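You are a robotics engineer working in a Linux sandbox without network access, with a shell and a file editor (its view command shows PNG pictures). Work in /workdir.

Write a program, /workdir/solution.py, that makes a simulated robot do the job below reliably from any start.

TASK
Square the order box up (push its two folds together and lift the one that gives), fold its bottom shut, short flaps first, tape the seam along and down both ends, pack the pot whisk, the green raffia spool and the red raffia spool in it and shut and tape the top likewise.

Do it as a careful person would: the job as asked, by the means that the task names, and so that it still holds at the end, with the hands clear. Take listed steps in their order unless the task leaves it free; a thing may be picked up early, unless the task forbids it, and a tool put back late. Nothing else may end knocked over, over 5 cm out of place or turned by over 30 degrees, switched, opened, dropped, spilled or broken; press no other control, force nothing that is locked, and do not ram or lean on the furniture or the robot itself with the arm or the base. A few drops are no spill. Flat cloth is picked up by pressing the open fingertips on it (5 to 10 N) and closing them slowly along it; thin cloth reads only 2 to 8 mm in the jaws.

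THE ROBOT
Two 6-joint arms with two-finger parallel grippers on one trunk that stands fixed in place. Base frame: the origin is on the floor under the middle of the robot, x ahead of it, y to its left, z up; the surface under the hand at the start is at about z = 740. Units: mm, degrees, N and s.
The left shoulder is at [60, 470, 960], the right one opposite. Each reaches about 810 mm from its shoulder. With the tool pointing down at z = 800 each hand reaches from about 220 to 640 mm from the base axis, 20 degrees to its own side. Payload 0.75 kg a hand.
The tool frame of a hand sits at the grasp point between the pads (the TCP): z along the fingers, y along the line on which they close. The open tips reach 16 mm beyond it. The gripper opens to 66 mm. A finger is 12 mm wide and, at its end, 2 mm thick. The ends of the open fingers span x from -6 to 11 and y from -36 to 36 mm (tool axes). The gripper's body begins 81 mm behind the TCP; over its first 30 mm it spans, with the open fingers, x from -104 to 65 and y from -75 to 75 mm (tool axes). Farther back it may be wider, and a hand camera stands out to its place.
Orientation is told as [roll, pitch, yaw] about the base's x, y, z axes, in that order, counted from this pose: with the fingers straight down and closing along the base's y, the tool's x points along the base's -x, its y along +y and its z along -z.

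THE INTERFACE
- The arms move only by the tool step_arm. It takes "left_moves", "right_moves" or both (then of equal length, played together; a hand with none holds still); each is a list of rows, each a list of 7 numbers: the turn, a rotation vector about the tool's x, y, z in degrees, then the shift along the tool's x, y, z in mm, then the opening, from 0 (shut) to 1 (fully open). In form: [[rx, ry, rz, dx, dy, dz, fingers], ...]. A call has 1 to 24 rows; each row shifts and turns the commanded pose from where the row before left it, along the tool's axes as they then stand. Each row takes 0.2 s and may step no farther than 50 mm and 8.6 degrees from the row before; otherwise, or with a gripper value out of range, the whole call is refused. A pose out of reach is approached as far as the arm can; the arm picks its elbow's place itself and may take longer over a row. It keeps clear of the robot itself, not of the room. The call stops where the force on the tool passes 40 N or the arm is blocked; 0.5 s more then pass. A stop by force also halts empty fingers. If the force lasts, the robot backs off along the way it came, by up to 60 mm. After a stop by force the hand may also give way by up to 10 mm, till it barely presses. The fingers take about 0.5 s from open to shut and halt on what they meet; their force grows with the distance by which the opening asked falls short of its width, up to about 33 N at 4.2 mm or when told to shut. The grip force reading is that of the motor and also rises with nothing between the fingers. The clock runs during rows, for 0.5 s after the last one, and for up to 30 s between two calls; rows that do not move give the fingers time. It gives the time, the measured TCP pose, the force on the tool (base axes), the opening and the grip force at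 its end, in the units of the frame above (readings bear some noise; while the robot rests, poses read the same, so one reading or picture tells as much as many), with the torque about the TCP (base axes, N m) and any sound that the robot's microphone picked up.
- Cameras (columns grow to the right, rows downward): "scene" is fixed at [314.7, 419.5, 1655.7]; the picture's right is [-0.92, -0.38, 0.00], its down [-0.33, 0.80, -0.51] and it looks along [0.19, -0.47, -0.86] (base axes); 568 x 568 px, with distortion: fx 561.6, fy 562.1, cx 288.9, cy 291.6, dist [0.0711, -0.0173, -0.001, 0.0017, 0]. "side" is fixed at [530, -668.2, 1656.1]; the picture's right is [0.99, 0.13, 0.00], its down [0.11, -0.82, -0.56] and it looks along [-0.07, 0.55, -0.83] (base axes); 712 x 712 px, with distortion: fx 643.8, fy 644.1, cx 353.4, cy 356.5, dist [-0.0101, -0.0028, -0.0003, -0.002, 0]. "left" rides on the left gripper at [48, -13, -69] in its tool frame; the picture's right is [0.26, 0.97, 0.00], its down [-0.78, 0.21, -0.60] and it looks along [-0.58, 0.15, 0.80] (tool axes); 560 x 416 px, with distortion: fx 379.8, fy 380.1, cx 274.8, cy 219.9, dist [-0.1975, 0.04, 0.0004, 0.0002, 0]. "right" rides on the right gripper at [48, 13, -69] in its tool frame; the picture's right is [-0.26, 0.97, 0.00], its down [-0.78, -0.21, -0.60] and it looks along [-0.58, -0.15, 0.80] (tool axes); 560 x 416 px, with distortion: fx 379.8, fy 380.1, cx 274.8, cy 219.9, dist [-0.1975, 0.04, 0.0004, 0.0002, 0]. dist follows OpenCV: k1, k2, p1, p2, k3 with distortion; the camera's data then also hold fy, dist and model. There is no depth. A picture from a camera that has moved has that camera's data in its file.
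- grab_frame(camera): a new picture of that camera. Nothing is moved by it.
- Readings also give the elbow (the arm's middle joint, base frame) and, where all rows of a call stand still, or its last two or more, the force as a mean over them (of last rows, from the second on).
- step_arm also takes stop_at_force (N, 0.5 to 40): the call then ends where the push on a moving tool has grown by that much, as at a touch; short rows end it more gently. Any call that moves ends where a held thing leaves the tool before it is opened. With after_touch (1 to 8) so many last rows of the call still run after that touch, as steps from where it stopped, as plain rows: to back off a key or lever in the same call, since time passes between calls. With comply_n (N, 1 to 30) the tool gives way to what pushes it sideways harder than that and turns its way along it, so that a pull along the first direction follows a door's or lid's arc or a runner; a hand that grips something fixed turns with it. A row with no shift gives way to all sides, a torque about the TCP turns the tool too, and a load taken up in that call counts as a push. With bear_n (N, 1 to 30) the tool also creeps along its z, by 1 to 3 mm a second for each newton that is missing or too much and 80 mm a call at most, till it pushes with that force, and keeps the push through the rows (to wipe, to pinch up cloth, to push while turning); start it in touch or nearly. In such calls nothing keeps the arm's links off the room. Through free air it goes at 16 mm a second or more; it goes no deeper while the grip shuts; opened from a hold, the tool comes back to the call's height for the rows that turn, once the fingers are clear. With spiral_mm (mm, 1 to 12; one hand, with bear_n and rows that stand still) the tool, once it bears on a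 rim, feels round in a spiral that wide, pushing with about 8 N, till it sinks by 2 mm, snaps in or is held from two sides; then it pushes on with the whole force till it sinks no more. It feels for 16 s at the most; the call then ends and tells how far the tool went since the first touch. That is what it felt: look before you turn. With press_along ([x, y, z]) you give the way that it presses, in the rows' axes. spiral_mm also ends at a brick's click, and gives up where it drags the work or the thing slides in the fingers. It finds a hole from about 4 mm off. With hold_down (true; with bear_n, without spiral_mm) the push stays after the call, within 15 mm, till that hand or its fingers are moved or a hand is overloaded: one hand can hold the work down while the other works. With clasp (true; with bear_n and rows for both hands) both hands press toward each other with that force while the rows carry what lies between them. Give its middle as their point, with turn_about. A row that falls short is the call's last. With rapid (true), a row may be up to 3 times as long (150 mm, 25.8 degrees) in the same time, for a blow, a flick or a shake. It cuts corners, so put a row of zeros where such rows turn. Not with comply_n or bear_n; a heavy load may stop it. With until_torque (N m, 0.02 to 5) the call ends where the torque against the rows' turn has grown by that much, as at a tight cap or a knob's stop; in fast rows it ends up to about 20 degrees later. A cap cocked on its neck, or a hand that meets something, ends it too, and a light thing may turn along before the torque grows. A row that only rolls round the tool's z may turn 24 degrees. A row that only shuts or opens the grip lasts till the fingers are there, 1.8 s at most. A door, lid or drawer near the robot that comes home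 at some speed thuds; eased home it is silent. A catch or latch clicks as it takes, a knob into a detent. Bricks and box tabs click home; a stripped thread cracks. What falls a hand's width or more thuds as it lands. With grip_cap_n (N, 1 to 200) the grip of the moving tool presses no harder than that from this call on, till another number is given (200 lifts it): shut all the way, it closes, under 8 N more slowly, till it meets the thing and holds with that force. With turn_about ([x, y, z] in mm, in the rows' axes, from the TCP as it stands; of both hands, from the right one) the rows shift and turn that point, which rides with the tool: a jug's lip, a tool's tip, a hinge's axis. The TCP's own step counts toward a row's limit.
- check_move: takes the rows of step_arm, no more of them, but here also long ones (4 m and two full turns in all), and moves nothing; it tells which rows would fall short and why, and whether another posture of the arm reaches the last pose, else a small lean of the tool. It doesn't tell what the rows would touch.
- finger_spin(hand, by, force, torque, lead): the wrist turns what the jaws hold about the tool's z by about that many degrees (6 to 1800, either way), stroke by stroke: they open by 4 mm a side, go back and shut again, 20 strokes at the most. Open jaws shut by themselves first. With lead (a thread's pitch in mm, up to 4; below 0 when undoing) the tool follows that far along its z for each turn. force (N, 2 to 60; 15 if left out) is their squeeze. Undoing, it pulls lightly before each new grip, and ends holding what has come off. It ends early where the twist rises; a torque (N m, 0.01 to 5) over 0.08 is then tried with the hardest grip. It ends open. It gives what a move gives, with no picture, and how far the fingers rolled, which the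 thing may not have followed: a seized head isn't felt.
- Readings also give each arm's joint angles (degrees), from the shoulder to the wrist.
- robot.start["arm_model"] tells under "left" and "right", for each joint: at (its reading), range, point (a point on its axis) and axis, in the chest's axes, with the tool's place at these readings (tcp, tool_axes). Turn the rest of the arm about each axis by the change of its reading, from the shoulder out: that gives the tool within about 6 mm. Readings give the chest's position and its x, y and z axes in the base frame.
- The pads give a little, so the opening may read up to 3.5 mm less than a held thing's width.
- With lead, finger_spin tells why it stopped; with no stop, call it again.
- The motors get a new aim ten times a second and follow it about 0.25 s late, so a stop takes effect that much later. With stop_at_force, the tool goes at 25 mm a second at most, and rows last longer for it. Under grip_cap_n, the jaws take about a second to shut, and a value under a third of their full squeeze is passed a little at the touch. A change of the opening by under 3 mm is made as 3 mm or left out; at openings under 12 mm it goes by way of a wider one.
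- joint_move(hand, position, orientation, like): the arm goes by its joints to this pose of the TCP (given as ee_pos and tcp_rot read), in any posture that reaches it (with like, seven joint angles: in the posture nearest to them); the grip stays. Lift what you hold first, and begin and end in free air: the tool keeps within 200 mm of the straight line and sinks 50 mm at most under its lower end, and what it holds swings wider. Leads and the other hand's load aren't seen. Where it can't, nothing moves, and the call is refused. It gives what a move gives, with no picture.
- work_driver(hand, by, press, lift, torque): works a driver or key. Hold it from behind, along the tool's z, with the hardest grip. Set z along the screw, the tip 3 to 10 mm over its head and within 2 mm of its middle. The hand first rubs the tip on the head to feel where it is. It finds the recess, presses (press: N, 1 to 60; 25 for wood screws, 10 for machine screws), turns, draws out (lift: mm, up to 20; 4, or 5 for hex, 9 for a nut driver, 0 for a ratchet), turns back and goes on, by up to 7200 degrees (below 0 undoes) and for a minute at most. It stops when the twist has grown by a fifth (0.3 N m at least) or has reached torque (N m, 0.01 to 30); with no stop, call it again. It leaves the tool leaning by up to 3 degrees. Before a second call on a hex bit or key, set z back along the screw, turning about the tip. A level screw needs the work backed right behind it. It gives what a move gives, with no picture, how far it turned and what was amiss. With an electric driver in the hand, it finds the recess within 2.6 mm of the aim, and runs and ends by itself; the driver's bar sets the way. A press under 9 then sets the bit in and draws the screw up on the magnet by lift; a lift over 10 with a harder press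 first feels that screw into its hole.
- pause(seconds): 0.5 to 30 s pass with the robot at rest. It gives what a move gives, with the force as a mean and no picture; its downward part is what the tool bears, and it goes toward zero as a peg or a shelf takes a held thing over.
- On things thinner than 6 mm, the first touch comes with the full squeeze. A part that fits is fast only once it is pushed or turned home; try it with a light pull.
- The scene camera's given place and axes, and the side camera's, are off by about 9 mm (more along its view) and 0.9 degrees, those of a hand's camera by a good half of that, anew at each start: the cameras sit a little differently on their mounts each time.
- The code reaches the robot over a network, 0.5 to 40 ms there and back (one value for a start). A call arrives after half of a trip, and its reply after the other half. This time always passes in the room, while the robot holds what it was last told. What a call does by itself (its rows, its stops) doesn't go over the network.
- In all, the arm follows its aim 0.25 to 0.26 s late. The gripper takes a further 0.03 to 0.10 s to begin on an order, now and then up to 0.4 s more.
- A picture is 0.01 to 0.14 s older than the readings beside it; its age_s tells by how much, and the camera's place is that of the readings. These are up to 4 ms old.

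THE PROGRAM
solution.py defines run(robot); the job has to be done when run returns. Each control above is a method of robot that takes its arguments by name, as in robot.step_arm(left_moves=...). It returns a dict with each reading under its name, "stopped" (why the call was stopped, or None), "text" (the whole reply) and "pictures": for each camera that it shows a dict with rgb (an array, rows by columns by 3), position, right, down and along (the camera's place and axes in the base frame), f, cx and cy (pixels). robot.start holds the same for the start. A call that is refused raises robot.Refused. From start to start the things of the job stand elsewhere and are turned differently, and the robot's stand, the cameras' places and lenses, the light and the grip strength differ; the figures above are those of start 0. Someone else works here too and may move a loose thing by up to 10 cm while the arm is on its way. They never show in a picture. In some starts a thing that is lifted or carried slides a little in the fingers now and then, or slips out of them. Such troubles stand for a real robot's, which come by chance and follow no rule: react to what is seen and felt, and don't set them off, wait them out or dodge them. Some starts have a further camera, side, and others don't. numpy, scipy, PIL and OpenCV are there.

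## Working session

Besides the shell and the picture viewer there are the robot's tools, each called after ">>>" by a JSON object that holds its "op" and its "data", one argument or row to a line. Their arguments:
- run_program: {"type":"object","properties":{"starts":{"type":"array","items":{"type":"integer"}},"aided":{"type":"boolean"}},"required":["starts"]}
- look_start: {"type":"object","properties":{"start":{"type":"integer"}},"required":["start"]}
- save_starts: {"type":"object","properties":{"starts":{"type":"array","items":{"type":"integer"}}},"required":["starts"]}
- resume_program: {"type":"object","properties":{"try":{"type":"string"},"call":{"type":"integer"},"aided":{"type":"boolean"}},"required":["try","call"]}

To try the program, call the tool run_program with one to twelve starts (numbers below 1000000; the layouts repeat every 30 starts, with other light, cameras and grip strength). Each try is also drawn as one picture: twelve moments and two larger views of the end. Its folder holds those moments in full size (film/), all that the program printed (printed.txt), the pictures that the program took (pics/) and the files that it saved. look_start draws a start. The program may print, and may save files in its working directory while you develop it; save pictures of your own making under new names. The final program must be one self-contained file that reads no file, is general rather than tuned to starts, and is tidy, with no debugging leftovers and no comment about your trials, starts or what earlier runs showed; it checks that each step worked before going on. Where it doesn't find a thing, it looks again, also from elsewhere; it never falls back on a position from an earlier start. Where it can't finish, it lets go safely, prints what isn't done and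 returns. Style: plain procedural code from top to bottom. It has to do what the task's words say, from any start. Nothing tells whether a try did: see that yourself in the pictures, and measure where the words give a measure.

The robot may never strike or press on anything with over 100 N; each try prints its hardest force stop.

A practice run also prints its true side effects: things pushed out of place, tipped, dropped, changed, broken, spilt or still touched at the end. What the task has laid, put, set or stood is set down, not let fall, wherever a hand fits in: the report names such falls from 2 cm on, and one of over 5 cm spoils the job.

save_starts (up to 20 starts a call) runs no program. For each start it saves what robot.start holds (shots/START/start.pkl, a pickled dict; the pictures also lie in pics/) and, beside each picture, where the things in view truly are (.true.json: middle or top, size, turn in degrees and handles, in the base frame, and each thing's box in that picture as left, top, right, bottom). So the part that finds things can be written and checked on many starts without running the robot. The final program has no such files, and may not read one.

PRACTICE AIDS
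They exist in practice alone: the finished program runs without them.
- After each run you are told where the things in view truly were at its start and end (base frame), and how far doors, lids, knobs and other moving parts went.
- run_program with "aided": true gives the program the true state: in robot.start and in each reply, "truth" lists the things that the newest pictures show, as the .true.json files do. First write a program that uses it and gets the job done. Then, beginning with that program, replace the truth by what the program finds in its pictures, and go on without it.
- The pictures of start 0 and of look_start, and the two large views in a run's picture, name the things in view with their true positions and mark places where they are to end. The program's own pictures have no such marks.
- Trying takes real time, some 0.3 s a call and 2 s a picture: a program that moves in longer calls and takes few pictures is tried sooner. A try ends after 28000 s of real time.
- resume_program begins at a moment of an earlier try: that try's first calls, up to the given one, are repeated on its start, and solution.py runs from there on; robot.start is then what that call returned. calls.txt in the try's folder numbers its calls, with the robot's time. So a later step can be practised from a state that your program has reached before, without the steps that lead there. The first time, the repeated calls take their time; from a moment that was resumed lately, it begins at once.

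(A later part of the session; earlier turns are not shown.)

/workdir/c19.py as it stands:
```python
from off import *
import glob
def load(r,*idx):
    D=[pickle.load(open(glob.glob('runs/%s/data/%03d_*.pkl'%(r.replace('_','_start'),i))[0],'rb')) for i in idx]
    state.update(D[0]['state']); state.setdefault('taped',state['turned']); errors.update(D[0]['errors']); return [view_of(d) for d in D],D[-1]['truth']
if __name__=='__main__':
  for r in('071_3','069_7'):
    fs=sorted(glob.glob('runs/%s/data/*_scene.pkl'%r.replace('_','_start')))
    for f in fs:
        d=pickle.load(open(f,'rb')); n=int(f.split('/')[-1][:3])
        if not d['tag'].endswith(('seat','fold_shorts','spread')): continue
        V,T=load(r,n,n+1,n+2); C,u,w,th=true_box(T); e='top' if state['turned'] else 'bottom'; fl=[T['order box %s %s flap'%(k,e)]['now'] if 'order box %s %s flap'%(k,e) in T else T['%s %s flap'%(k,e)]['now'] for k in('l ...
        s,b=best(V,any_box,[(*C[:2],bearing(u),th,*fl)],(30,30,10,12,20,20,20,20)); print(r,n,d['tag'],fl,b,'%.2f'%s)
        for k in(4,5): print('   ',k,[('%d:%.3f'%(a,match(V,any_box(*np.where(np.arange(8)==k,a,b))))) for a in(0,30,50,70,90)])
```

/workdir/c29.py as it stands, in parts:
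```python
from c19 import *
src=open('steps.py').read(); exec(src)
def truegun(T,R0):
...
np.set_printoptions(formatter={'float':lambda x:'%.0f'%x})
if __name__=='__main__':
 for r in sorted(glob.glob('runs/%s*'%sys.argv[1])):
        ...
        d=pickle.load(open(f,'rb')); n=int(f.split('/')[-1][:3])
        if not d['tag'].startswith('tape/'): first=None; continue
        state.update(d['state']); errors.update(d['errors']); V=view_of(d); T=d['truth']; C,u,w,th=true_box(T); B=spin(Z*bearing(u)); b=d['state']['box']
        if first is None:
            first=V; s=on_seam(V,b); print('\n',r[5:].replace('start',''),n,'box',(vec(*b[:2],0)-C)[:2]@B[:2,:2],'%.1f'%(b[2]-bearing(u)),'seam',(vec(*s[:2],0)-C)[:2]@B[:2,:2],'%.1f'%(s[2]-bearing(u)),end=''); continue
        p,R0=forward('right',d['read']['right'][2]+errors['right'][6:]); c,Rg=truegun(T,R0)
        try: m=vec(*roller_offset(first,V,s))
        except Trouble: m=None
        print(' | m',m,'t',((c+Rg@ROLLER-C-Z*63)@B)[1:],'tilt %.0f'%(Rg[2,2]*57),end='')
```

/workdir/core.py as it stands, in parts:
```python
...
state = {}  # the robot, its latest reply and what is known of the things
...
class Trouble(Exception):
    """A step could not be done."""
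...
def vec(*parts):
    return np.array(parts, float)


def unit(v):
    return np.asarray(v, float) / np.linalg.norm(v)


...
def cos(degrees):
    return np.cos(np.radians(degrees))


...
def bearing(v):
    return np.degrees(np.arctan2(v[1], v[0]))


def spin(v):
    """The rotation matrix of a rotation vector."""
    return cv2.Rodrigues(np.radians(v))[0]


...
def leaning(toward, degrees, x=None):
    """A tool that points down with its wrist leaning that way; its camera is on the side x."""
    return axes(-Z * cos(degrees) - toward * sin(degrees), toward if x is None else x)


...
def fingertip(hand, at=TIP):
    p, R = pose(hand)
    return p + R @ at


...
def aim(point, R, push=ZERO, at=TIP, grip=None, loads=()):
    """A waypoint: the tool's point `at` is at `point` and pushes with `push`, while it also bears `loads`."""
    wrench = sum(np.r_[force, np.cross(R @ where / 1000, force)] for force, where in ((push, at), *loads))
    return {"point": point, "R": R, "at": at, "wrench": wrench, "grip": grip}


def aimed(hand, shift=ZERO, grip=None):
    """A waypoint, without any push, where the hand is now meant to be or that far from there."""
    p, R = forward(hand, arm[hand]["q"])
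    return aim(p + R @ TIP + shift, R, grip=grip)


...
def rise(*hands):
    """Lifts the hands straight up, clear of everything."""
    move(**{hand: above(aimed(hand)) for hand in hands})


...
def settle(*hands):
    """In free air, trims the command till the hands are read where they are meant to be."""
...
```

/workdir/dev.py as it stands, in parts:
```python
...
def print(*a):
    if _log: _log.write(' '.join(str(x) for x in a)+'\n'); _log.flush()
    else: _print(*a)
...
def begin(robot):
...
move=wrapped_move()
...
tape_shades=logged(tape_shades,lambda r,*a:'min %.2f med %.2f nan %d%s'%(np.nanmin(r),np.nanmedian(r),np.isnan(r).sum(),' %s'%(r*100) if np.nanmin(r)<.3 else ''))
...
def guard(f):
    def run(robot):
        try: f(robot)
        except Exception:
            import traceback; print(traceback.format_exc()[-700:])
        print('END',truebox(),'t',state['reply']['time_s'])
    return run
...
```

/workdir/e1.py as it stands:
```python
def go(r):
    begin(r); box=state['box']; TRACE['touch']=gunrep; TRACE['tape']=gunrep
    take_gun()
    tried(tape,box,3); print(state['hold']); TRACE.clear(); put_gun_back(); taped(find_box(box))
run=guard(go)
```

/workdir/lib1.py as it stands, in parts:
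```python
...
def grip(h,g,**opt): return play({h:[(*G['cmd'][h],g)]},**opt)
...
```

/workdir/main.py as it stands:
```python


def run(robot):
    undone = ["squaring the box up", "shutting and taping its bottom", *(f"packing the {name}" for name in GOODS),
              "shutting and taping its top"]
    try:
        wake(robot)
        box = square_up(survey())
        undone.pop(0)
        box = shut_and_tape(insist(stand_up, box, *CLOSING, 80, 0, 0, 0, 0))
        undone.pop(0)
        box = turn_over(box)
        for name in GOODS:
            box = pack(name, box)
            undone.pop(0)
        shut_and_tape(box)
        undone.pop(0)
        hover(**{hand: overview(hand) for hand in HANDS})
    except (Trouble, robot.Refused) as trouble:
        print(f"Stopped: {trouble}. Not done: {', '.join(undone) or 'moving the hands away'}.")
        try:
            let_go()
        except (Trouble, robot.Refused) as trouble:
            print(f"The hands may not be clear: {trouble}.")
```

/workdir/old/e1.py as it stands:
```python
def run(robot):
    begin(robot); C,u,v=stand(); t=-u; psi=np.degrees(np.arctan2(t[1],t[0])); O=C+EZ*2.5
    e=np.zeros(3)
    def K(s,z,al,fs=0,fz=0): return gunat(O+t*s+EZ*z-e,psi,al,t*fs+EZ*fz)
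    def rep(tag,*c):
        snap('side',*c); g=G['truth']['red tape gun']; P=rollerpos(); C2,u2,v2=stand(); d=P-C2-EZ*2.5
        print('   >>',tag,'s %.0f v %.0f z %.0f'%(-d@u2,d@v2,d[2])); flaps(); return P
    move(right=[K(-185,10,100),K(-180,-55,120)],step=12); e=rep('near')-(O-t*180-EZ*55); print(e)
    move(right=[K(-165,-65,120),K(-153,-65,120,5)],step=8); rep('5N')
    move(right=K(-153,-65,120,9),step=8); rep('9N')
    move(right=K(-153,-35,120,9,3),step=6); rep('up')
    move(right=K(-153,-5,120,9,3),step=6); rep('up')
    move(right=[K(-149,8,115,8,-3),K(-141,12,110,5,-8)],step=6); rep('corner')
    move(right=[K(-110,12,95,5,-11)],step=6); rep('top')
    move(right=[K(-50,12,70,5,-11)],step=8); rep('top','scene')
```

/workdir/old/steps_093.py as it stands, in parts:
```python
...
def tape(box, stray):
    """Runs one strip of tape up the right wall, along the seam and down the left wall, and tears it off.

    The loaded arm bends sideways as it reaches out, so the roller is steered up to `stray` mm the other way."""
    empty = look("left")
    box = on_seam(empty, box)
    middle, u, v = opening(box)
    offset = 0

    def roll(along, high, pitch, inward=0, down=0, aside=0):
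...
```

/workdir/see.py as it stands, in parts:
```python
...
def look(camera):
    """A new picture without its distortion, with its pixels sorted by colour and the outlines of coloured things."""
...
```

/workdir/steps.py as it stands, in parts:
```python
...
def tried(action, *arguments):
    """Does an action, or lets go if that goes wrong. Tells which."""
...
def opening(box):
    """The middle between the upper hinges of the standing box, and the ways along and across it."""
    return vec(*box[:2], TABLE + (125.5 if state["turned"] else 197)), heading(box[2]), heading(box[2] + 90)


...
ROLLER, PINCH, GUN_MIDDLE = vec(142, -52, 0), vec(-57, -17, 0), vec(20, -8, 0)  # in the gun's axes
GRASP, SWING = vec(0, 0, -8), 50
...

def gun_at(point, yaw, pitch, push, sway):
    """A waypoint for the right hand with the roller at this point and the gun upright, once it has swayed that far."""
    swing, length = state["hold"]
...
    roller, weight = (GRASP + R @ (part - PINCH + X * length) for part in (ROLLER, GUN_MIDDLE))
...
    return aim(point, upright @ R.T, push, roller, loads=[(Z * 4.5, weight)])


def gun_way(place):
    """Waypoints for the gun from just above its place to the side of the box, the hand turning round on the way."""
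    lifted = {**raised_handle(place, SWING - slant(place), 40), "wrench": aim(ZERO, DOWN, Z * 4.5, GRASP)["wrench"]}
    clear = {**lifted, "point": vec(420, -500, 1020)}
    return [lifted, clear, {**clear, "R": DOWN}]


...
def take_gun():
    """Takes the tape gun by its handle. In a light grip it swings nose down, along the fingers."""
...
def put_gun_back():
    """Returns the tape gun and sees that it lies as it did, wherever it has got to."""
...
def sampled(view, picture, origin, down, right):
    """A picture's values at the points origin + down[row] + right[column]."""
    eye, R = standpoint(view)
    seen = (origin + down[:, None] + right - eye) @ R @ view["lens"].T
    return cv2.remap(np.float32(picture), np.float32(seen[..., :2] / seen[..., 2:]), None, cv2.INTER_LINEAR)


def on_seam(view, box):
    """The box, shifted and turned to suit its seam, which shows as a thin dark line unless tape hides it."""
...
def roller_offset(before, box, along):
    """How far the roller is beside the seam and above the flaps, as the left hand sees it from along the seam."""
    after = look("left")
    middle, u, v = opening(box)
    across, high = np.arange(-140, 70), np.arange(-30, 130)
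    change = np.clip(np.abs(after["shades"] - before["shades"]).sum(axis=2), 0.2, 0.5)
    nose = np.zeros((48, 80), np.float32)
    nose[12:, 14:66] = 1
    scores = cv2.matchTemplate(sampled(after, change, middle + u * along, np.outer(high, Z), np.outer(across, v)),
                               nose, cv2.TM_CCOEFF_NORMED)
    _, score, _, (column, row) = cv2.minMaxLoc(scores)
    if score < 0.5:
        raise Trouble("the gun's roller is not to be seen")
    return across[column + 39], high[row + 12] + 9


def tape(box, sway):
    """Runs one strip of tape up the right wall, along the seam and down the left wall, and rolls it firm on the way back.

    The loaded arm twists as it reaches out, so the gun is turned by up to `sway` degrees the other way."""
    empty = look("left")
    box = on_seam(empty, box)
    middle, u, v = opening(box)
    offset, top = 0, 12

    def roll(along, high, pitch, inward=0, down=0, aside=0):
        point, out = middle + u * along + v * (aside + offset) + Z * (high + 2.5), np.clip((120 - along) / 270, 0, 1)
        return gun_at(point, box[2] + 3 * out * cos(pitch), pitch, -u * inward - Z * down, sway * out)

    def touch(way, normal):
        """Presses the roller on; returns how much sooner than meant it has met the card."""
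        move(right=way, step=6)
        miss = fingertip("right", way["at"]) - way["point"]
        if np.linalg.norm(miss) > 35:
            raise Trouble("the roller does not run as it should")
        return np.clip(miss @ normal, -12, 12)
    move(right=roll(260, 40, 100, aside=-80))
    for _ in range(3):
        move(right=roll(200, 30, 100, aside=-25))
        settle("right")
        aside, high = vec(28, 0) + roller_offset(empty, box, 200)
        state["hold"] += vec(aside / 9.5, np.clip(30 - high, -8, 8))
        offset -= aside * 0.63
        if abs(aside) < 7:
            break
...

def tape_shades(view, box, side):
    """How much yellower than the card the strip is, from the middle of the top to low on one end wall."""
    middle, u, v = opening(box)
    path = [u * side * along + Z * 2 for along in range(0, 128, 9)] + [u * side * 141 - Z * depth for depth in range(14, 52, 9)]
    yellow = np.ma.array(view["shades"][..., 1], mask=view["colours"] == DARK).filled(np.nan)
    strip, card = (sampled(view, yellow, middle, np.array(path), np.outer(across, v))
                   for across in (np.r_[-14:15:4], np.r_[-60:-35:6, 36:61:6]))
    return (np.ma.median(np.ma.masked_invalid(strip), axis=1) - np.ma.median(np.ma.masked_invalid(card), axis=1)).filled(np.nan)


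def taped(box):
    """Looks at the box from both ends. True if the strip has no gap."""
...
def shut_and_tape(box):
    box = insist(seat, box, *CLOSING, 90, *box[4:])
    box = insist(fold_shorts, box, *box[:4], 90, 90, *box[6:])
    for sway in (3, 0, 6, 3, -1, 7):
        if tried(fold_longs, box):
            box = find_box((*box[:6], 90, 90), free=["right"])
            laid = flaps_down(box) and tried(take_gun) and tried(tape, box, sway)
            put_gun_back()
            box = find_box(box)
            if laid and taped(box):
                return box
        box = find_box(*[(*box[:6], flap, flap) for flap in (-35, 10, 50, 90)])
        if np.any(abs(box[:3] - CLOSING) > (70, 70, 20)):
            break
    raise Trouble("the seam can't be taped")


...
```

View /workdir/v/a.png

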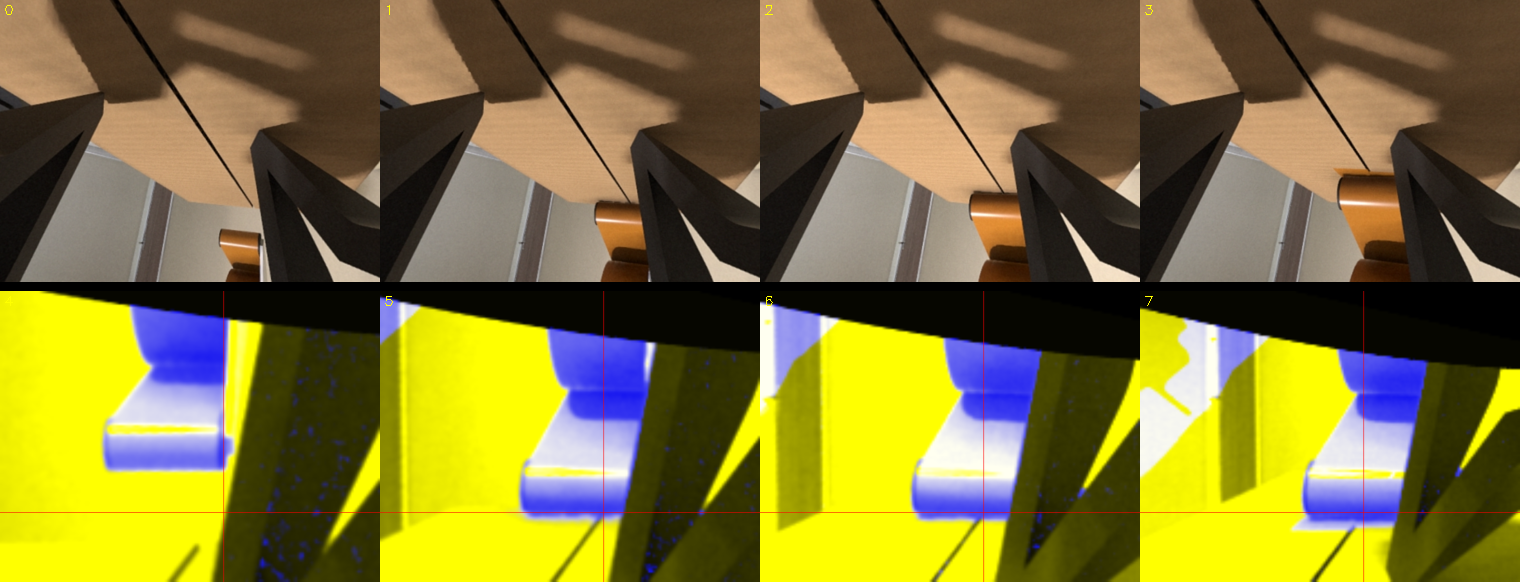

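```bash
cd /workdir && python3 - <<'E'
s=open('steps.py').read()
def rep(a,b):
    global s
    assert s.count(a)==1,(s.count(a),a); s=s.replace(a,b)
def between(a,b,new):
    global s
    i=s.index(a); j=s.index(b,i); s=s[:i]+new+s[j:]
between("    nose = np.zeros((48, 80)","def tape(box, sway):",'''    corner = np.zeros((36, 50), np.float32)  # the roller's near end; a finger may hide the other
    corner[12:, 18:] = 1
    scores = cv2.matchTemplate(sampled(after, change, middle + u * (along - 11), np.outer(high, Z), np.outer(across, v)),
                               corner, cv2.TM_CCOEFF_NORMED)
    _, score, _, (column, row) = cv2.minMaxLoc(scores)
    if score < 0.5:
        raise Trouble("the gun's roller is not to be seen")
    return across[column + 18] + 26, high[row + 12] + 10


''')
open('steps.py','w').write(s)
s=open('c29.py').read()
s=s.replace("try: m=vec(*roller_offset(first,V,s))","t=(c+Rg@ROLLER-C-Z*63)@B; look=lambda h:V\n        try: m=vec(*roller_offset(first,s,min((200,108,70,20),key=lambda a:abs(a-t[0]))))").replace("print(' | m',m,'t',((c+Rg@ROLLER-C-Z*63)@B)[1:],'tilt %.0f'%(Rg[2,2]*57),end='')","print(' ',None if m is None else m-t[1:],end=''); look=_look").replace("if __name__","_look=look\nif __name__").replace("""print('\\n',r[5:].replace('start',''),n,'box',(vec(*b[:2],0)-C)[:2]@B[:2,:2],'%.1f'%(b[2]-bearing(u)),'seam',(vec(*s[:2],0)-C)[:2]@B[:2,:2],'%.1f'%(s[2]-bearing(u)),end='')""","print(' |',r[9:].replace('start',''),end='')")
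open('c29.py','w').write(s)
E
python3 c29.py '09[0-6]'
```

```text
 | 10  [-3 1]  [-2 0] | 10  [-3 -2]  [-3 -2] | 10  [2 -2]  [1 -3] | 11  [-1 -1]  [0 -2] | 8  [-3 0]  [-2 -2] | 8  [-4 -2]  [-3 -4] | 9  [-2 0]  [-1 -1] | 12  [-0 1]  [-0 -2] | 12  [-6 0]  [-7 -3] | 13  [0 0]  [1 -1] | 14  [-4 1]  [-3 -1] | 14  [-0 0]  [-0 -0] | 14  [-4 2]  [-2 0] | 14  [5 1] | 14  [5 -0]  [4 -1] | 15  [-2 -2]  [0 -3] | 15  [-7 1]  [-7 -4] | 15  [7 -3] | 16  [-0 1]  [1 -2] | 16  [-3 -2]  [-4 -2] | 17  [-3 -0]  [-4 -2] | 17  [0 1]  [-2 -2] | 17  [-3 -1]  [-2 -1] | 17  [-3 -3]  [-4 -4] | 17  [-3 -4]  [-6 -6] | 17  [-6 -2]  [-7 -6] | 17  [-7 -3]  [-11 -6] | 17  [-4 -4]  [-2 -4] | 15  [-1 -2]  [-0 -2] | 17  [-2 -1]  [-2 -1] | 13  [-1 -2]  [-2 -3] | 13  [-7 1]  [-9 2]  [-10 1] | 13  [-1 2]  [-3 1] | 17
```

```bash
cd /workdir && sed -i "s/if not d\['tag'\].startswith('tape\/')/if not d['tag'].startswith(('tape\/','roller_offset'))/" c29.py && python3 c29.py '096'
```

```text
 | 17  [-2 -1]  [-2 -1]  [-4 -2]  [-4 -1]  [-5 -6]
```

```bash
cd /workdir && python3 - <<'E'
s=open('steps.py').read()
def rep(a,b):
    global s
    assert s.count(a)==1,(s.count(a),a); s=s.replace(a,b)
def between(a,b,new):
    global s
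    i=s.index(a); j=s.index(b,i); s=s[:i]+new+s[j:]
rep("return across[column + 18] + 26, high[row + 12] + 10","return across[column + 18] + 28, high[row + 12] + 11")
rep("and down the left wall, and rolls it firm on the way back.","and down the left wall, and tears it off.")
between("    move(right=roll(260, 40, 100, aside=-80))",'def tape_shades(','''
    def rub_wall(side, pitch):
        """Rolls down an end wall and up again, a little to either side of its middle."""
        move(right=roll(side * 172, -13, pitch), step=12)
        settle("right")
        wall = side * (153 + max(touch(roll(side * 153, -13, pitch, side * 6, 0, -4), side * u), -5))
        move(right=[roll(wall, high, pitch, side * 6.5, down, aside) for high, down, aside in
                    ((-18, 2, -4), (-55, 2, -4), (-52, -2, 10), (12, -2, 10))] + [roll(wall + side * 8, 30, pitch)], step=6)
    move(right=roll(260, 40, 100, aside=-80))
    for _ in range(3):
        move(right=roll(200, 30, 100, aside=-25))
        settle("right")
        aside, high = vec(25, 0) + roller_offset(empty, box, 200)
        state["hold"] += vec(aside / 9.5, np.clip(30 - high, -8, 8))
        offset -= aside * 0.63
        if abs(aside) < 7:
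            break
    move(right=[roll(195, 10, 125), roll(185, -5, 150)], step=15)
    rub_wall(1, 152)
    move(right=[roll(150, 38, 125), roll(112, 32, 97)], step=12)
    for along in (108, 70, 20):
        top += touch(roll(along, top, 95, 0, 11), Z) * 0.8
        offset -= np.clip(roller_offset(empty, box, along)[0] + 2, -10, 10) * 0.8
    side, spot = leaning(unit(v - u * 0.6), 45), middle - u * 30 + v * 58 + Z * 3
    move(left=[aimed("left", Z * 30), aim(spot + Z * 35, side, grip=0), aim(spot, side), aim(spot, side, -Z * 16)], step=12)
    for along in (-40, -95, -140):
        top += touch(roll(along, top, 95, 0, 11), Z) * 0.7
    move(right=[roll(-152, top + 14, 85), roll(-172, 22, 55)], step=12)
    rub_wall(-1, 19)
    move(right=[roll(-180, 40, 35), roll(-205, 80, 85)], step=12)
    rise("left")
    move(right=[roll(-150, 80, 90, aside=-90), roll(150, 50, 95, aside=-130)])


''')
rep("for sway in (3, 0, 6, 3, -1, 7):","for sway in (2, 5, -1, 2, 7, -3):")
open('steps.py','w').write(s)
E
sed -i 's/tape,box,3/tape,box,2/; s/TRACE\[.tape.\]=gunrep/TRACE["rub_wall"]=gunrep; SPLIT.add("rub_wall")/' e1.py; ./mk see.py steps.py main.py dev.py e1.py
```

```text
(no output)
```

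>>> {"op": "resume_program", "data": {
  "try": "091_start17",
  "call": 168,
  "aided": true
}}

```text
start 17: the program ran to its end; ended at 438 s after 91 calls; force stops 0; side effects: none; picture: runs/097_start17/film.png
truly, at the start (base frame, mm): order box middle [425.0, -85.0, 742.0], turned -90.0 degrees; pot whisk middle [477.0, 95.0, 764.0], turned -90.0 degrees; order box inside top [370.0, -85.0, 818.0], turned -90.0 degrees; green raffia spool middle [321.0, 227.0, 768.0], turned -20.0 degrees; red raffia spool middle [437.0, 285.0, 768.0], turned 179.0 degrees; order box front bottom flap middle [326.0, -85.0, 742.0], turned to 0.0 degrees (shut 90.0, open 0.0); order box left bottom flap middle [330.0, -22.0, 748.0], turned to 0.0 degrees (shut 90.0, open 0.0); order box back bottom flap middle [326.0, -235.0, 751.0], turned to 0.0 degrees (shut 90.0, open 0.0); order box left wall middle [425.0, -22.0, 748.0], turned to 2.0 degrees (shut 90.0, open 0.0); order box back wall middle [425.0, -235.0, 751.0], turned to 178.0 degrees (shut 90.0, open 0.0); order box right bottom flap middle [330.0, -298.0, 744.0], turned to -0.0 degrees (shut 90.0, open 0.0); order box front top flap middle [524.0, -85.0, 742.0], turned to 0.0 degrees (shut 90.0, open 0.0); order box right wall middle [425.0, -298.0, 744.0], turned to 2.0 degrees (shut 90.0, open 0.0); order box left top flap middle [520.0, -22.0, 748.0], turned to 0.0 degrees (shut 90.0, open 0.0); order box back top flap middle [524.0, -235.0, 751.0], turned to 0.0 degrees (shut 90.0, open 0.0); order box right top flap middle [520.0, -298.0, 744.0], turned to -0.0 degrees (shut 90.0, open 0.0)
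truly, at the end (base frame, mm): order box middle [326.0, -204.0, 876.0], turned -48.0 degrees; pot whisk middle [461.0, 191.0, 765.0], turned -91.0 degrees; order box inside top [382.0, -152.0, 931.0], turned -48.0 degrees; green raffia spool middle [344.0, 276.0, 768.0], turned -19.0 degrees; red raffia spool middle [437.0, 285.0, 768.0], turned 179.0 degrees; order box left bottom flap middle [315.0, -80.0, 932.0], turned to 91.5 degrees (shut 90.0, open 0.0); order box right bottom flap middle [454.0, -228.0, 931.0], turned to 93.5 degrees (shut 90.0, open 0.0); order box left wall middle [291.0, -51.0, 876.0], turned to 87.6 degrees (shut 90.0, open 0.0); order box right wall middle [478.0, -258.0, 876.0], turned to 87.6 degrees (shut 90.0, open 0.0); order box front bottom flap middle [354.0, -178.0, 937.0], turned to 89.8 degrees (shut 90.0, open 0.0); order box back bottom flap middle [415.0, -131.0, 937.0], turned to 90.4 degrees (shut 90.0, open 0.0); order box left top flap middle [291.0, -51.0, 782.0], turned to 0.0 degrees (shut 90.0, open 0.0); order box right top flap middle [478.0, -258.0, 782.0], turned to 0.0 degrees (shut 90.0, open 0.0); order box back wall middle [443.0, -105.0, 876.0], turned to 92.4 degrees (shut 90.0, open 0.0); order box front top flap middle [326.0, -203.0, 778.0], turned to 0.8 degrees (shut 90.0, open 0.0); order box back top flap middle [443.0, -105.0, 778.0], turned to 0.1 degrees (shut 90.0, open 0.0)
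truly, parts that move: order box front bottom flap turns from 90 (shut) to 0 (open) degrees: 0 at the start, 0 to 90 on the way, 89.8 at the end; order box left bottom flap turns from 90 (shut) to 0 (open) degrees: 0 at the start, 0 to 91.6 on the way, 91.5 at the end; order box back bottom flap turns from 90 (shut) to 0 (open) degrees: 0 at the start, 0 to 90.5 on the way, 90.4 at the end; order box left wall turns from 90 (shut) to 0 (open) degrees: 2 at the start, 2 to 87.6 on the way, 87.6 at the end; order box back wall turns from 90 (shut) to 0 (open) degrees: 178 at the start, 92.4 to 178 on the way, 92.4 at the end; order box right bottom flap turns from 90 (shut) to 0 (open) degrees: -0 at the start, -0 to 93.6 on the way, 93.5 at the end; order box front top flap turns from 90 (shut) to 0 (open) degrees: 0 at the start, 0 to 1.9 on the way, 0.8 at the end; order box right wall turns from 90 (shut) to 0 (open) degrees: 2 at the start, 2 to 87.6 on the way, 87.6 at the end
```

```bash
cd /workdir; ./L 150
```

```text
097_start17

resumed 091_start17/state/287.9.pkl shut_and_tape 0.6
#172 recognise tape  0.78 [460 -490 12] err [11 11]
#177 reach_for tape  0.74 [459 -491 13] err [10 10]
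#189 roller_offset [-48  33]
#191 roller_offset [-29  27]
  g#195 [152 -6 -26] e [-1 -4 -7] c [4 -3] p151 r
  g#197 [153 -5 -32] e [0 -3 -6] c [4 -3] p150
  g#199 [154 -16 -74] e [-3 -3 -6] c [7 -2] p148 r
  g#201 [154 -16 -73] e [-9 -1 -3] c [13 -2] p146
  g#203 [155 -29 -17] e [-13 -3 -8] c [17 -3] p145
   #206 touch:1188 heard: snap, rip
  g#207 [110 -5 11] e [3 -3 -2] c [0 3] p96 r
#208 roller_offset [-7 10]
  g#210 [69 -6 11] e [3 -4 -2] c [0 5] p97 r
#211 roller_offset [-10   9]
   #212 touch:1188 heard: rip, rip
  g#213 [12 -10 13] e [1 -4 -2] c [3 7] p99 rr
#214 roller_offset [-11   7]
  g#217 [-48 -8 13] e [2 -5 -2] c [-0 10] p99 r
   #218 touch:1188 heard: rip, rip
  g#219 [-100 -8 12] e [4 -2 -1] c [-0 10] p99 rr
   CLOSE 16 row 3/8 [377 -66 1128] touch:1188
  g#221 [-153 -7 -1] e [-1 -9 -15] c [1 9] p99 r
  g#228 [-152 4 -18] e [8 3 3] c [-3 2] p23 r
  g#230 [-152 1 -33] e [6 2 -1] c [-3 2] p25 r
  g#232 [-153 5 -69] e [7 3 2] c [-3 1] p26 r
  g#234 [-152 21 -58] e [7 5 8] c [-4 0] p26
  g#236 [-154 11 -7] e [10 4 1] c [-8 -3] p28 r
   #238 tape:1222 heard: snap
[47 5]
go@255 #255 [386 -148 -47 88 90 90 90 91] 0.89 T[385 -155 876] -48 th 88 bot 91 93 89 90 top 0 0 0 0
#258 tape_shades min 0.21 med 0.48 nan 0 [42 44 46 47 49 49 50 49 49 48 49 48 50 48 49 41 34 28 24 21]
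#259 tape_shades min -0.00 med 0.52 nan 0 [60 58 59 59 55 57 55 53 53 52 51 52 52 51 49 -0 9 13 15 14]
END T[385 -155 876] yaw -48 wz 100 th 88 bot 91 93 89 90 top 0 0 0 0 t 438.2
```

```bash
cd /workdir && python3 - <<'E'
s=open('steps.py').read()
def rep(a,b):
    global s
    assert s.count(a)==1,(s.count(a),a); s=s.replace(a,b)
def between(a,b,new):
    global s
    i=s.index(a); j=s.index(b,i); s=s[:i]+new+s[j:]
between('def gun_at(','def gun_way(','''def gun_at(point, yaw, pitch, push, sway):
    """A waypoint for the right hand with the gun's roller at this point, if the gun has swayed that far in the grip.

    A push makes the gun sway toward the wrist, so it leans a little the other way."""
    swing, length = state["hold"]
    R = spin(Y * (sway - swing)) @ np.diag([1.0, -1, -1])
    roller, weight = (GRASP + R @ (part - PINCH + X * length) for part in (ROLLER, GUN_MIDDLE))
    upright = spin(Z * yaw) @ spin(Y * (pitch - 2 * cos(pitch))) @ spin(X * 90) @ spin(Y * (2.5 + 3 * abs(cos(pitch))))
    return aim(point, upright @ R.T, push, roller, loads=[(Z * 4.5, weight)])


''')
between('def tape(box, sway):','def tape_shades(','''def tape(box, sway):
    """Runs one strip of tape up the right wall, along the seam and down the left wall, and tears it off.

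    The left hand watches the roller along the first half. Farther on, the gun is taken to sway by `sway` degrees."""
    empty = look("left")
    box = on_seam(empty, box)
    middle, u, v = opening(box)
    offset, top = 0, 12

    def roll(along, high, pitch, inward=0, down=0, aside=0):
        point = middle + u * along + v * (aside + offset) + Z * (high + 2.5)
        return gun_at(point, box[2], pitch, -u * inward - Z * down, sway * np.clip((20 - along) / 170, 0, 1))

    def touch(way, normal):
        """Presses the roller on; returns how much sooner than meant it has met the card."""
        move(right=way, step=6)
        miss = fingertip("right", way["at"]) - way["point"]
        if np.linalg.norm(miss) > 35:
            raise Trouble("the roller does not run as it should")
        return np.clip(miss @ normal, -12, 12)
    move(right=roll(260, 40, 100, aside=-80))
    for _ in range(3):
        move(right=roll(200, 30, 100, aside=-25))
        settle("right")
        aside, high = vec(25, 0) + roller_offset(empty, box, 200)
        state["hold"] += vec(aside / 9.5, np.clip(30 - high, -8, 8))
        offset -= aside * 0.63
        if abs(aside) < 7:
            break
    move(right=[roll(195, 0, 125), roll(185, -30, 150), roll(172, -52, 152)], step=15)
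    settle("right")
    wall = 153 + touch(roll(153, -52, 152, 6), u)
    move(right=[roll(wall, -48, 152, 6.5, -2), roll(wall, 14, 152, 6.5, -2, 4), roll(wall + 6, 30, 150)], step=6)
    move(right=[roll(150, 38, 125), roll(112, 32, 97)], step=12)
    for along in (108, 70, 20):
        top += touch(roll(along, top, 95, 0, 11), Z) * 0.8
        aside = np.clip(roller_offset(empty, box, along)[0] + 2, -12, 12)
        state["hold"][0] += aside / 8
        offset -= aside * 0.4
    side, spot = leaning(unit(v - u * 0.6), 45), middle - u * 30 + v * 58 + Z * 3
    move(left=[aimed("left", Z * 30), aim(spot + Z * 35, side, grip=0), aim(spot, side), aim(spot, side, -Z * 16)], step=12)
    for along in (-40, -95, -140):
        top += touch(roll(along, top, 95, 0, 11), Z) * 0.7
    move(right=[roll(-152, top + 14, 85), roll(-172, 22, 55), roll(-172, -13, 19)], step=12)
    settle("right")
    wall = -153 - max(touch(roll(-153, -13, 19, -6, 0, -3), -u), -5)
    move(right=[roll(wall, high, 19, -6.5, down, aside) for high, down, aside in
                ((-18, 2, -3), (-55, 2, -3), (-52, -2, 6), (12, -2, 6))], step=6)
    move(right=[roll(-175, 35, 30), roll(-205, 80, 85)], step=10)
    rise("left")
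    move(right=[roll(-150, 80, 90, aside=-90), roll(150, 50, 95, aside=-130)])


''')
open('steps.py','w').write(s)
E
cat > e1.py <<'E'
def go(r):
    begin(r); box=state['box']; TRACE['touch']=gunrep; TRACE['tape']=gunrep; SPLIT.add('tape')
    take_gun()
    tried(tape,box,2); print(state['hold']); TRACE.clear(); put_gun_back(); taped(box)
run=guard(go)
E
./mk see.py steps.py main.py dev.py e1.py
```

```text
(no output)
```

>>> {"op": "resume_program", "data": {
  "try": "091_start17",
  "call": 168,
  "aided": true
}}

```text
start 17: the program ran to its end; ended at 435 s after 89 calls; force stops 0; side effects: none; picture: runs/098_start17/film.png
truly, at the start (base frame, mm): order box middle [425.0, -85.0, 742.0], turned -90.0 degrees; pot whisk middle [477.0, 95.0, 764.0], turned -90.0 degrees; order box inside top [370.0, -85.0, 818.0], turned -90.0 degrees; green raffia spool middle [321.0, 227.0, 768.0], turned -20.0 degrees; red raffia spool middle [437.0, 285.0, 768.0], turned 179.0 degrees; order box front bottom flap middle [326.0, -85.0, 742.0], turned to 0.0 degrees (shut 90.0, open 0.0); order box left bottom flap middle [330.0, -22.0, 748.0], turned to 0.0 degrees (shut 90.0, open 0.0); order box back bottom flap middle [326.0, -235.0, 751.0], turned to 0.0 degrees (shut 90.0, open 0.0); order box left wall middle [425.0, -22.0, 748.0], turned to 2.0 degrees (shut 90.0, open 0.0); order box back wall middle [425.0, -235.0, 751.0], turned to 178.0 degrees (shut 90.0, open 0.0); order box right bottom flap middle [330.0, -298.0, 744.0], turned to -0.0 degrees (shut 90.0, open 0.0); order box front top flap middle [524.0, -85.0, 742.0], turned to 0.0 degrees (shut 90.0, open 0.0); order box right wall middle [425.0, -298.0, 744.0],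 turned to 2.0 degrees (shut 90.0, open 0.0); order box left top flap middle [520.0, -22.0, 748.0], turned to 0.0 degrees (shut 90.0, open 0.0); order box back top flap middle [524.0, -235.0, 751.0], turned to 0.0 degrees (shut 90.0, open 0.0); order box right top flap middle [520.0, -298.0, 744.0], turned to -0.0 degrees (shut 90.0, open 0.0)
truly, at the end (base frame, mm): order box middle [326.0, -203.0, 876.0], turned -48.0 degrees; pot whisk middle [461.0, 191.0, 765.0], turned -91.0 degrees; order box inside top [383.0, -152.0, 931.0], turned -48.0 degrees; green raffia spool middle [344.0, 276.0, 768.0], turned -19.0 degrees; red raffia spool middle [437.0, 285.0, 768.0], turned 179.0 degrees; order box left bottom flap middle [316.0, -80.0, 932.0], turned to 91.5 degrees (shut 90.0, open 0.0); order box right bottom flap middle [454.0, -228.0, 931.0], turned to 93.5 degrees (shut 90.0, open 0.0); order box left wall middle [291.0, -51.0, 876.0], turned to 87.6 degrees (shut 90.0, open 0.0); order box right wall middle [478.0, -257.0, 876.0], turned to 87.6 degrees (shut 90.0, open 0.0); order box front bottom flap middle [354.0, -178.0, 937.0], turned to 89.9 degrees (shut 90.0, open 0.0); order box back bottom flap middle [416.0, -130.0, 937.0], turned to 90.4 degrees (shut 90.0, open 0.0); order box left top flap middle [291.0, -51.0, 782.0], turned to 0.0 degrees (shut 90.0, open 0.0); order box right top flap middle [478.0, -257.0, 782.0], turned to 0.0 degrees (shut 90.0, open 0.0); order box back wall middle [444.0, -105.0, 876.0], turned to 92.4 degrees (shut 90.0, open 0.0); order box front top flap middle [326.0, -203.0, 778.0], turned to 0.5 degrees (shut 90.0, open 0.0); red tape gun middle [450.0, -504.0, 769.0], turned 13.0 degrees
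truly, parts that move: order box front bottom flap turns from 90 (shut) to 0 (open) degrees: 0 at the start, 0 to 90 on the way, 89.9 at the end; order box left bottom flap turns from 90 (shut) to 0 (open) degrees: 0 at the start, 0 to 91.6 on the way, 91.5 at the end; order box back bottom flap turns from 90 (shut) to 0 (open) degrees: 0 at the start, 0 to 90.5 on the way, 90.4 at the end; order box left wall turns from 90 (shut) to 0 (open) degrees: 2 at the start, 2 to 87.6 on the way, 87.6 at the end; order box back wall turns from 90 (shut) to 0 (open) degrees: 178 at the start, 92.4 to 178 on the way, 92.4 at the end; order box right bottom flap turns from 90 (shut) to 0 (open) degrees: -0 at the start, -0 to 93.5 on the way, 93.5 at the end; order box front top flap turns from 90 (shut) to 0 (open) degrees: 0 at the start, 0 to 1.9 on the way, 0.5 at the end; order box right wall turns from 90 (shut) to 0 (open) degrees: 2 at the start, 2 to 87.6 on the way, 87.6 at the end
```

```bash
cd /workdir; ./L 150
```

```text
098_start17

resumed 091_start17/state/287.9.pkl shut_and_tape 0.6
#172 recognise tape  0.78 [460 -491 14] err [11 10]
#176 reach_for tape  0.74 [458 -490 13] err [9 11]
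#186 roller_offset [-53  28]
#189 roller_offset [-24  29]
  g#195 [152 1 -60] e [-1 0 -5] c [-1 -5] p153 r
  g#197 [152 1 -60] e [-2 1 -3] c [-1 -5] p151
  g#199 [153 6 -12] e [-5 -0 -5] c [0 -6] p147 r
  g#204 [104 -10 11] e [-2 -2 -4] c [3 2] p97 r
#205 roller_offset [-10  10]
  g#207 [65 -8 11] e [-2 -2 -2] c [1 3] p97 r
#208 roller_offset [-11   9]
   #209 touch:1190 heard: rip, rip
  g#210 [12 -5 11] e [-3 -1 -2] c [1 3] p98 rr
#211 roller_offset [-9  7]
   #216 touch:1190 heard: rip, rip
  g#217 [-53 -2 11] e [-6 -2 -1] c [0 2] p99 rr
  g#219 [-107 -3 10] e [-6 -3 -1] c [-0 3] p99 r
  g#221 [-155 -12 -3] e [-4 -10 -17] c [1 5] p99 r
  g#228 [-155 -7 -26] e [10 2 -1] c [-2 -0] p23
  g#230 [-153 -10 -36] e [8 1 -3] c [-3 -0] p24 r
  g#232 [-154 -9 -68] e [10 2 4] c [-3 -1] p26 r
  g#234 [-154 -2 -64] e [11 2 5] c [-5 -2] p26
  g#236 [-153 -6 -4] e [12 2 2] c [-7 -3] p26
   #238 tape:1223 heard: snap
[44 8]
#251 recognise tape  0.76 [460 -493 16] err [10 11]
#256 tape_shades min 0.18 med 0.48 nan 0 [44 45 47 49 49 49 50 50 49 51 50 50 49 48 48 38 30 25 22 18]
#257 tape_shades min 0.15 med 0.53 nan 0 [59 58 59 59 58 59 57 55 55 54 52 51 49 50 48 16 15 17 16 19]
END T[385 -154 876] yaw -48 wz 100 th 88 bot 91 93 89 90 top 0 0 0 0 t 435.2
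```

```bash
cd /workdir && echo "TRACE['touch']=gunrep
run=guard(run)" > e1.py; ./mk see.py steps.py main.py dev.py e1.py; cp steps.py old/steps_099.py; python3 - <<'E'
s=open('S').read()
s=s.replace("    elif 'tape_shades' in l:","    elif l.startswith('g#'):\n        g=re.findall(r'\\[([^]]*)\\]',l); o+=' g(%s/%s)'%(g[0].split()[1],g[2].split()[int(abs(float(g[0].split()[0]))<150 or float(g[0].split()[2])>-8)]) if g else ''\n    elif 'tape_shades' in l:")
s=s.replace("elif re.search(r'recognise|heard: (rip|snap)(, (rip|snap))*$',l)","elif re.search(r'recognise|heard: (rip|snap)(, (rip|snap))*$',l)")
open('S','w').write(s)
E
./S 098
```

```text
098_start17:
  ! resumed 091_start17/state/287.9.pkl shut_and_tape 0.6
 <tap #176 reach_for tape 0.74 [458 -490 13] err [9 11]> r[-53,28] r[-24,29] g(1/-1) g(1/-1) g(6/0) g(-10/2) r[-10,10] g(-8/3) r[-11,9] g(-5/3) r[-9,7] g(-2/2) g(-3/3) g(-12/5) g(-7/-2) g(-10/-3) g(-9/-3) g(-2/-5) g(-6/-3)
  ! [44 8]
  ! END T[385 -154 876] yaw -48 wz 100 th 88 bot 91 93 89 90 top 0 0 0 0 t 435.2
```

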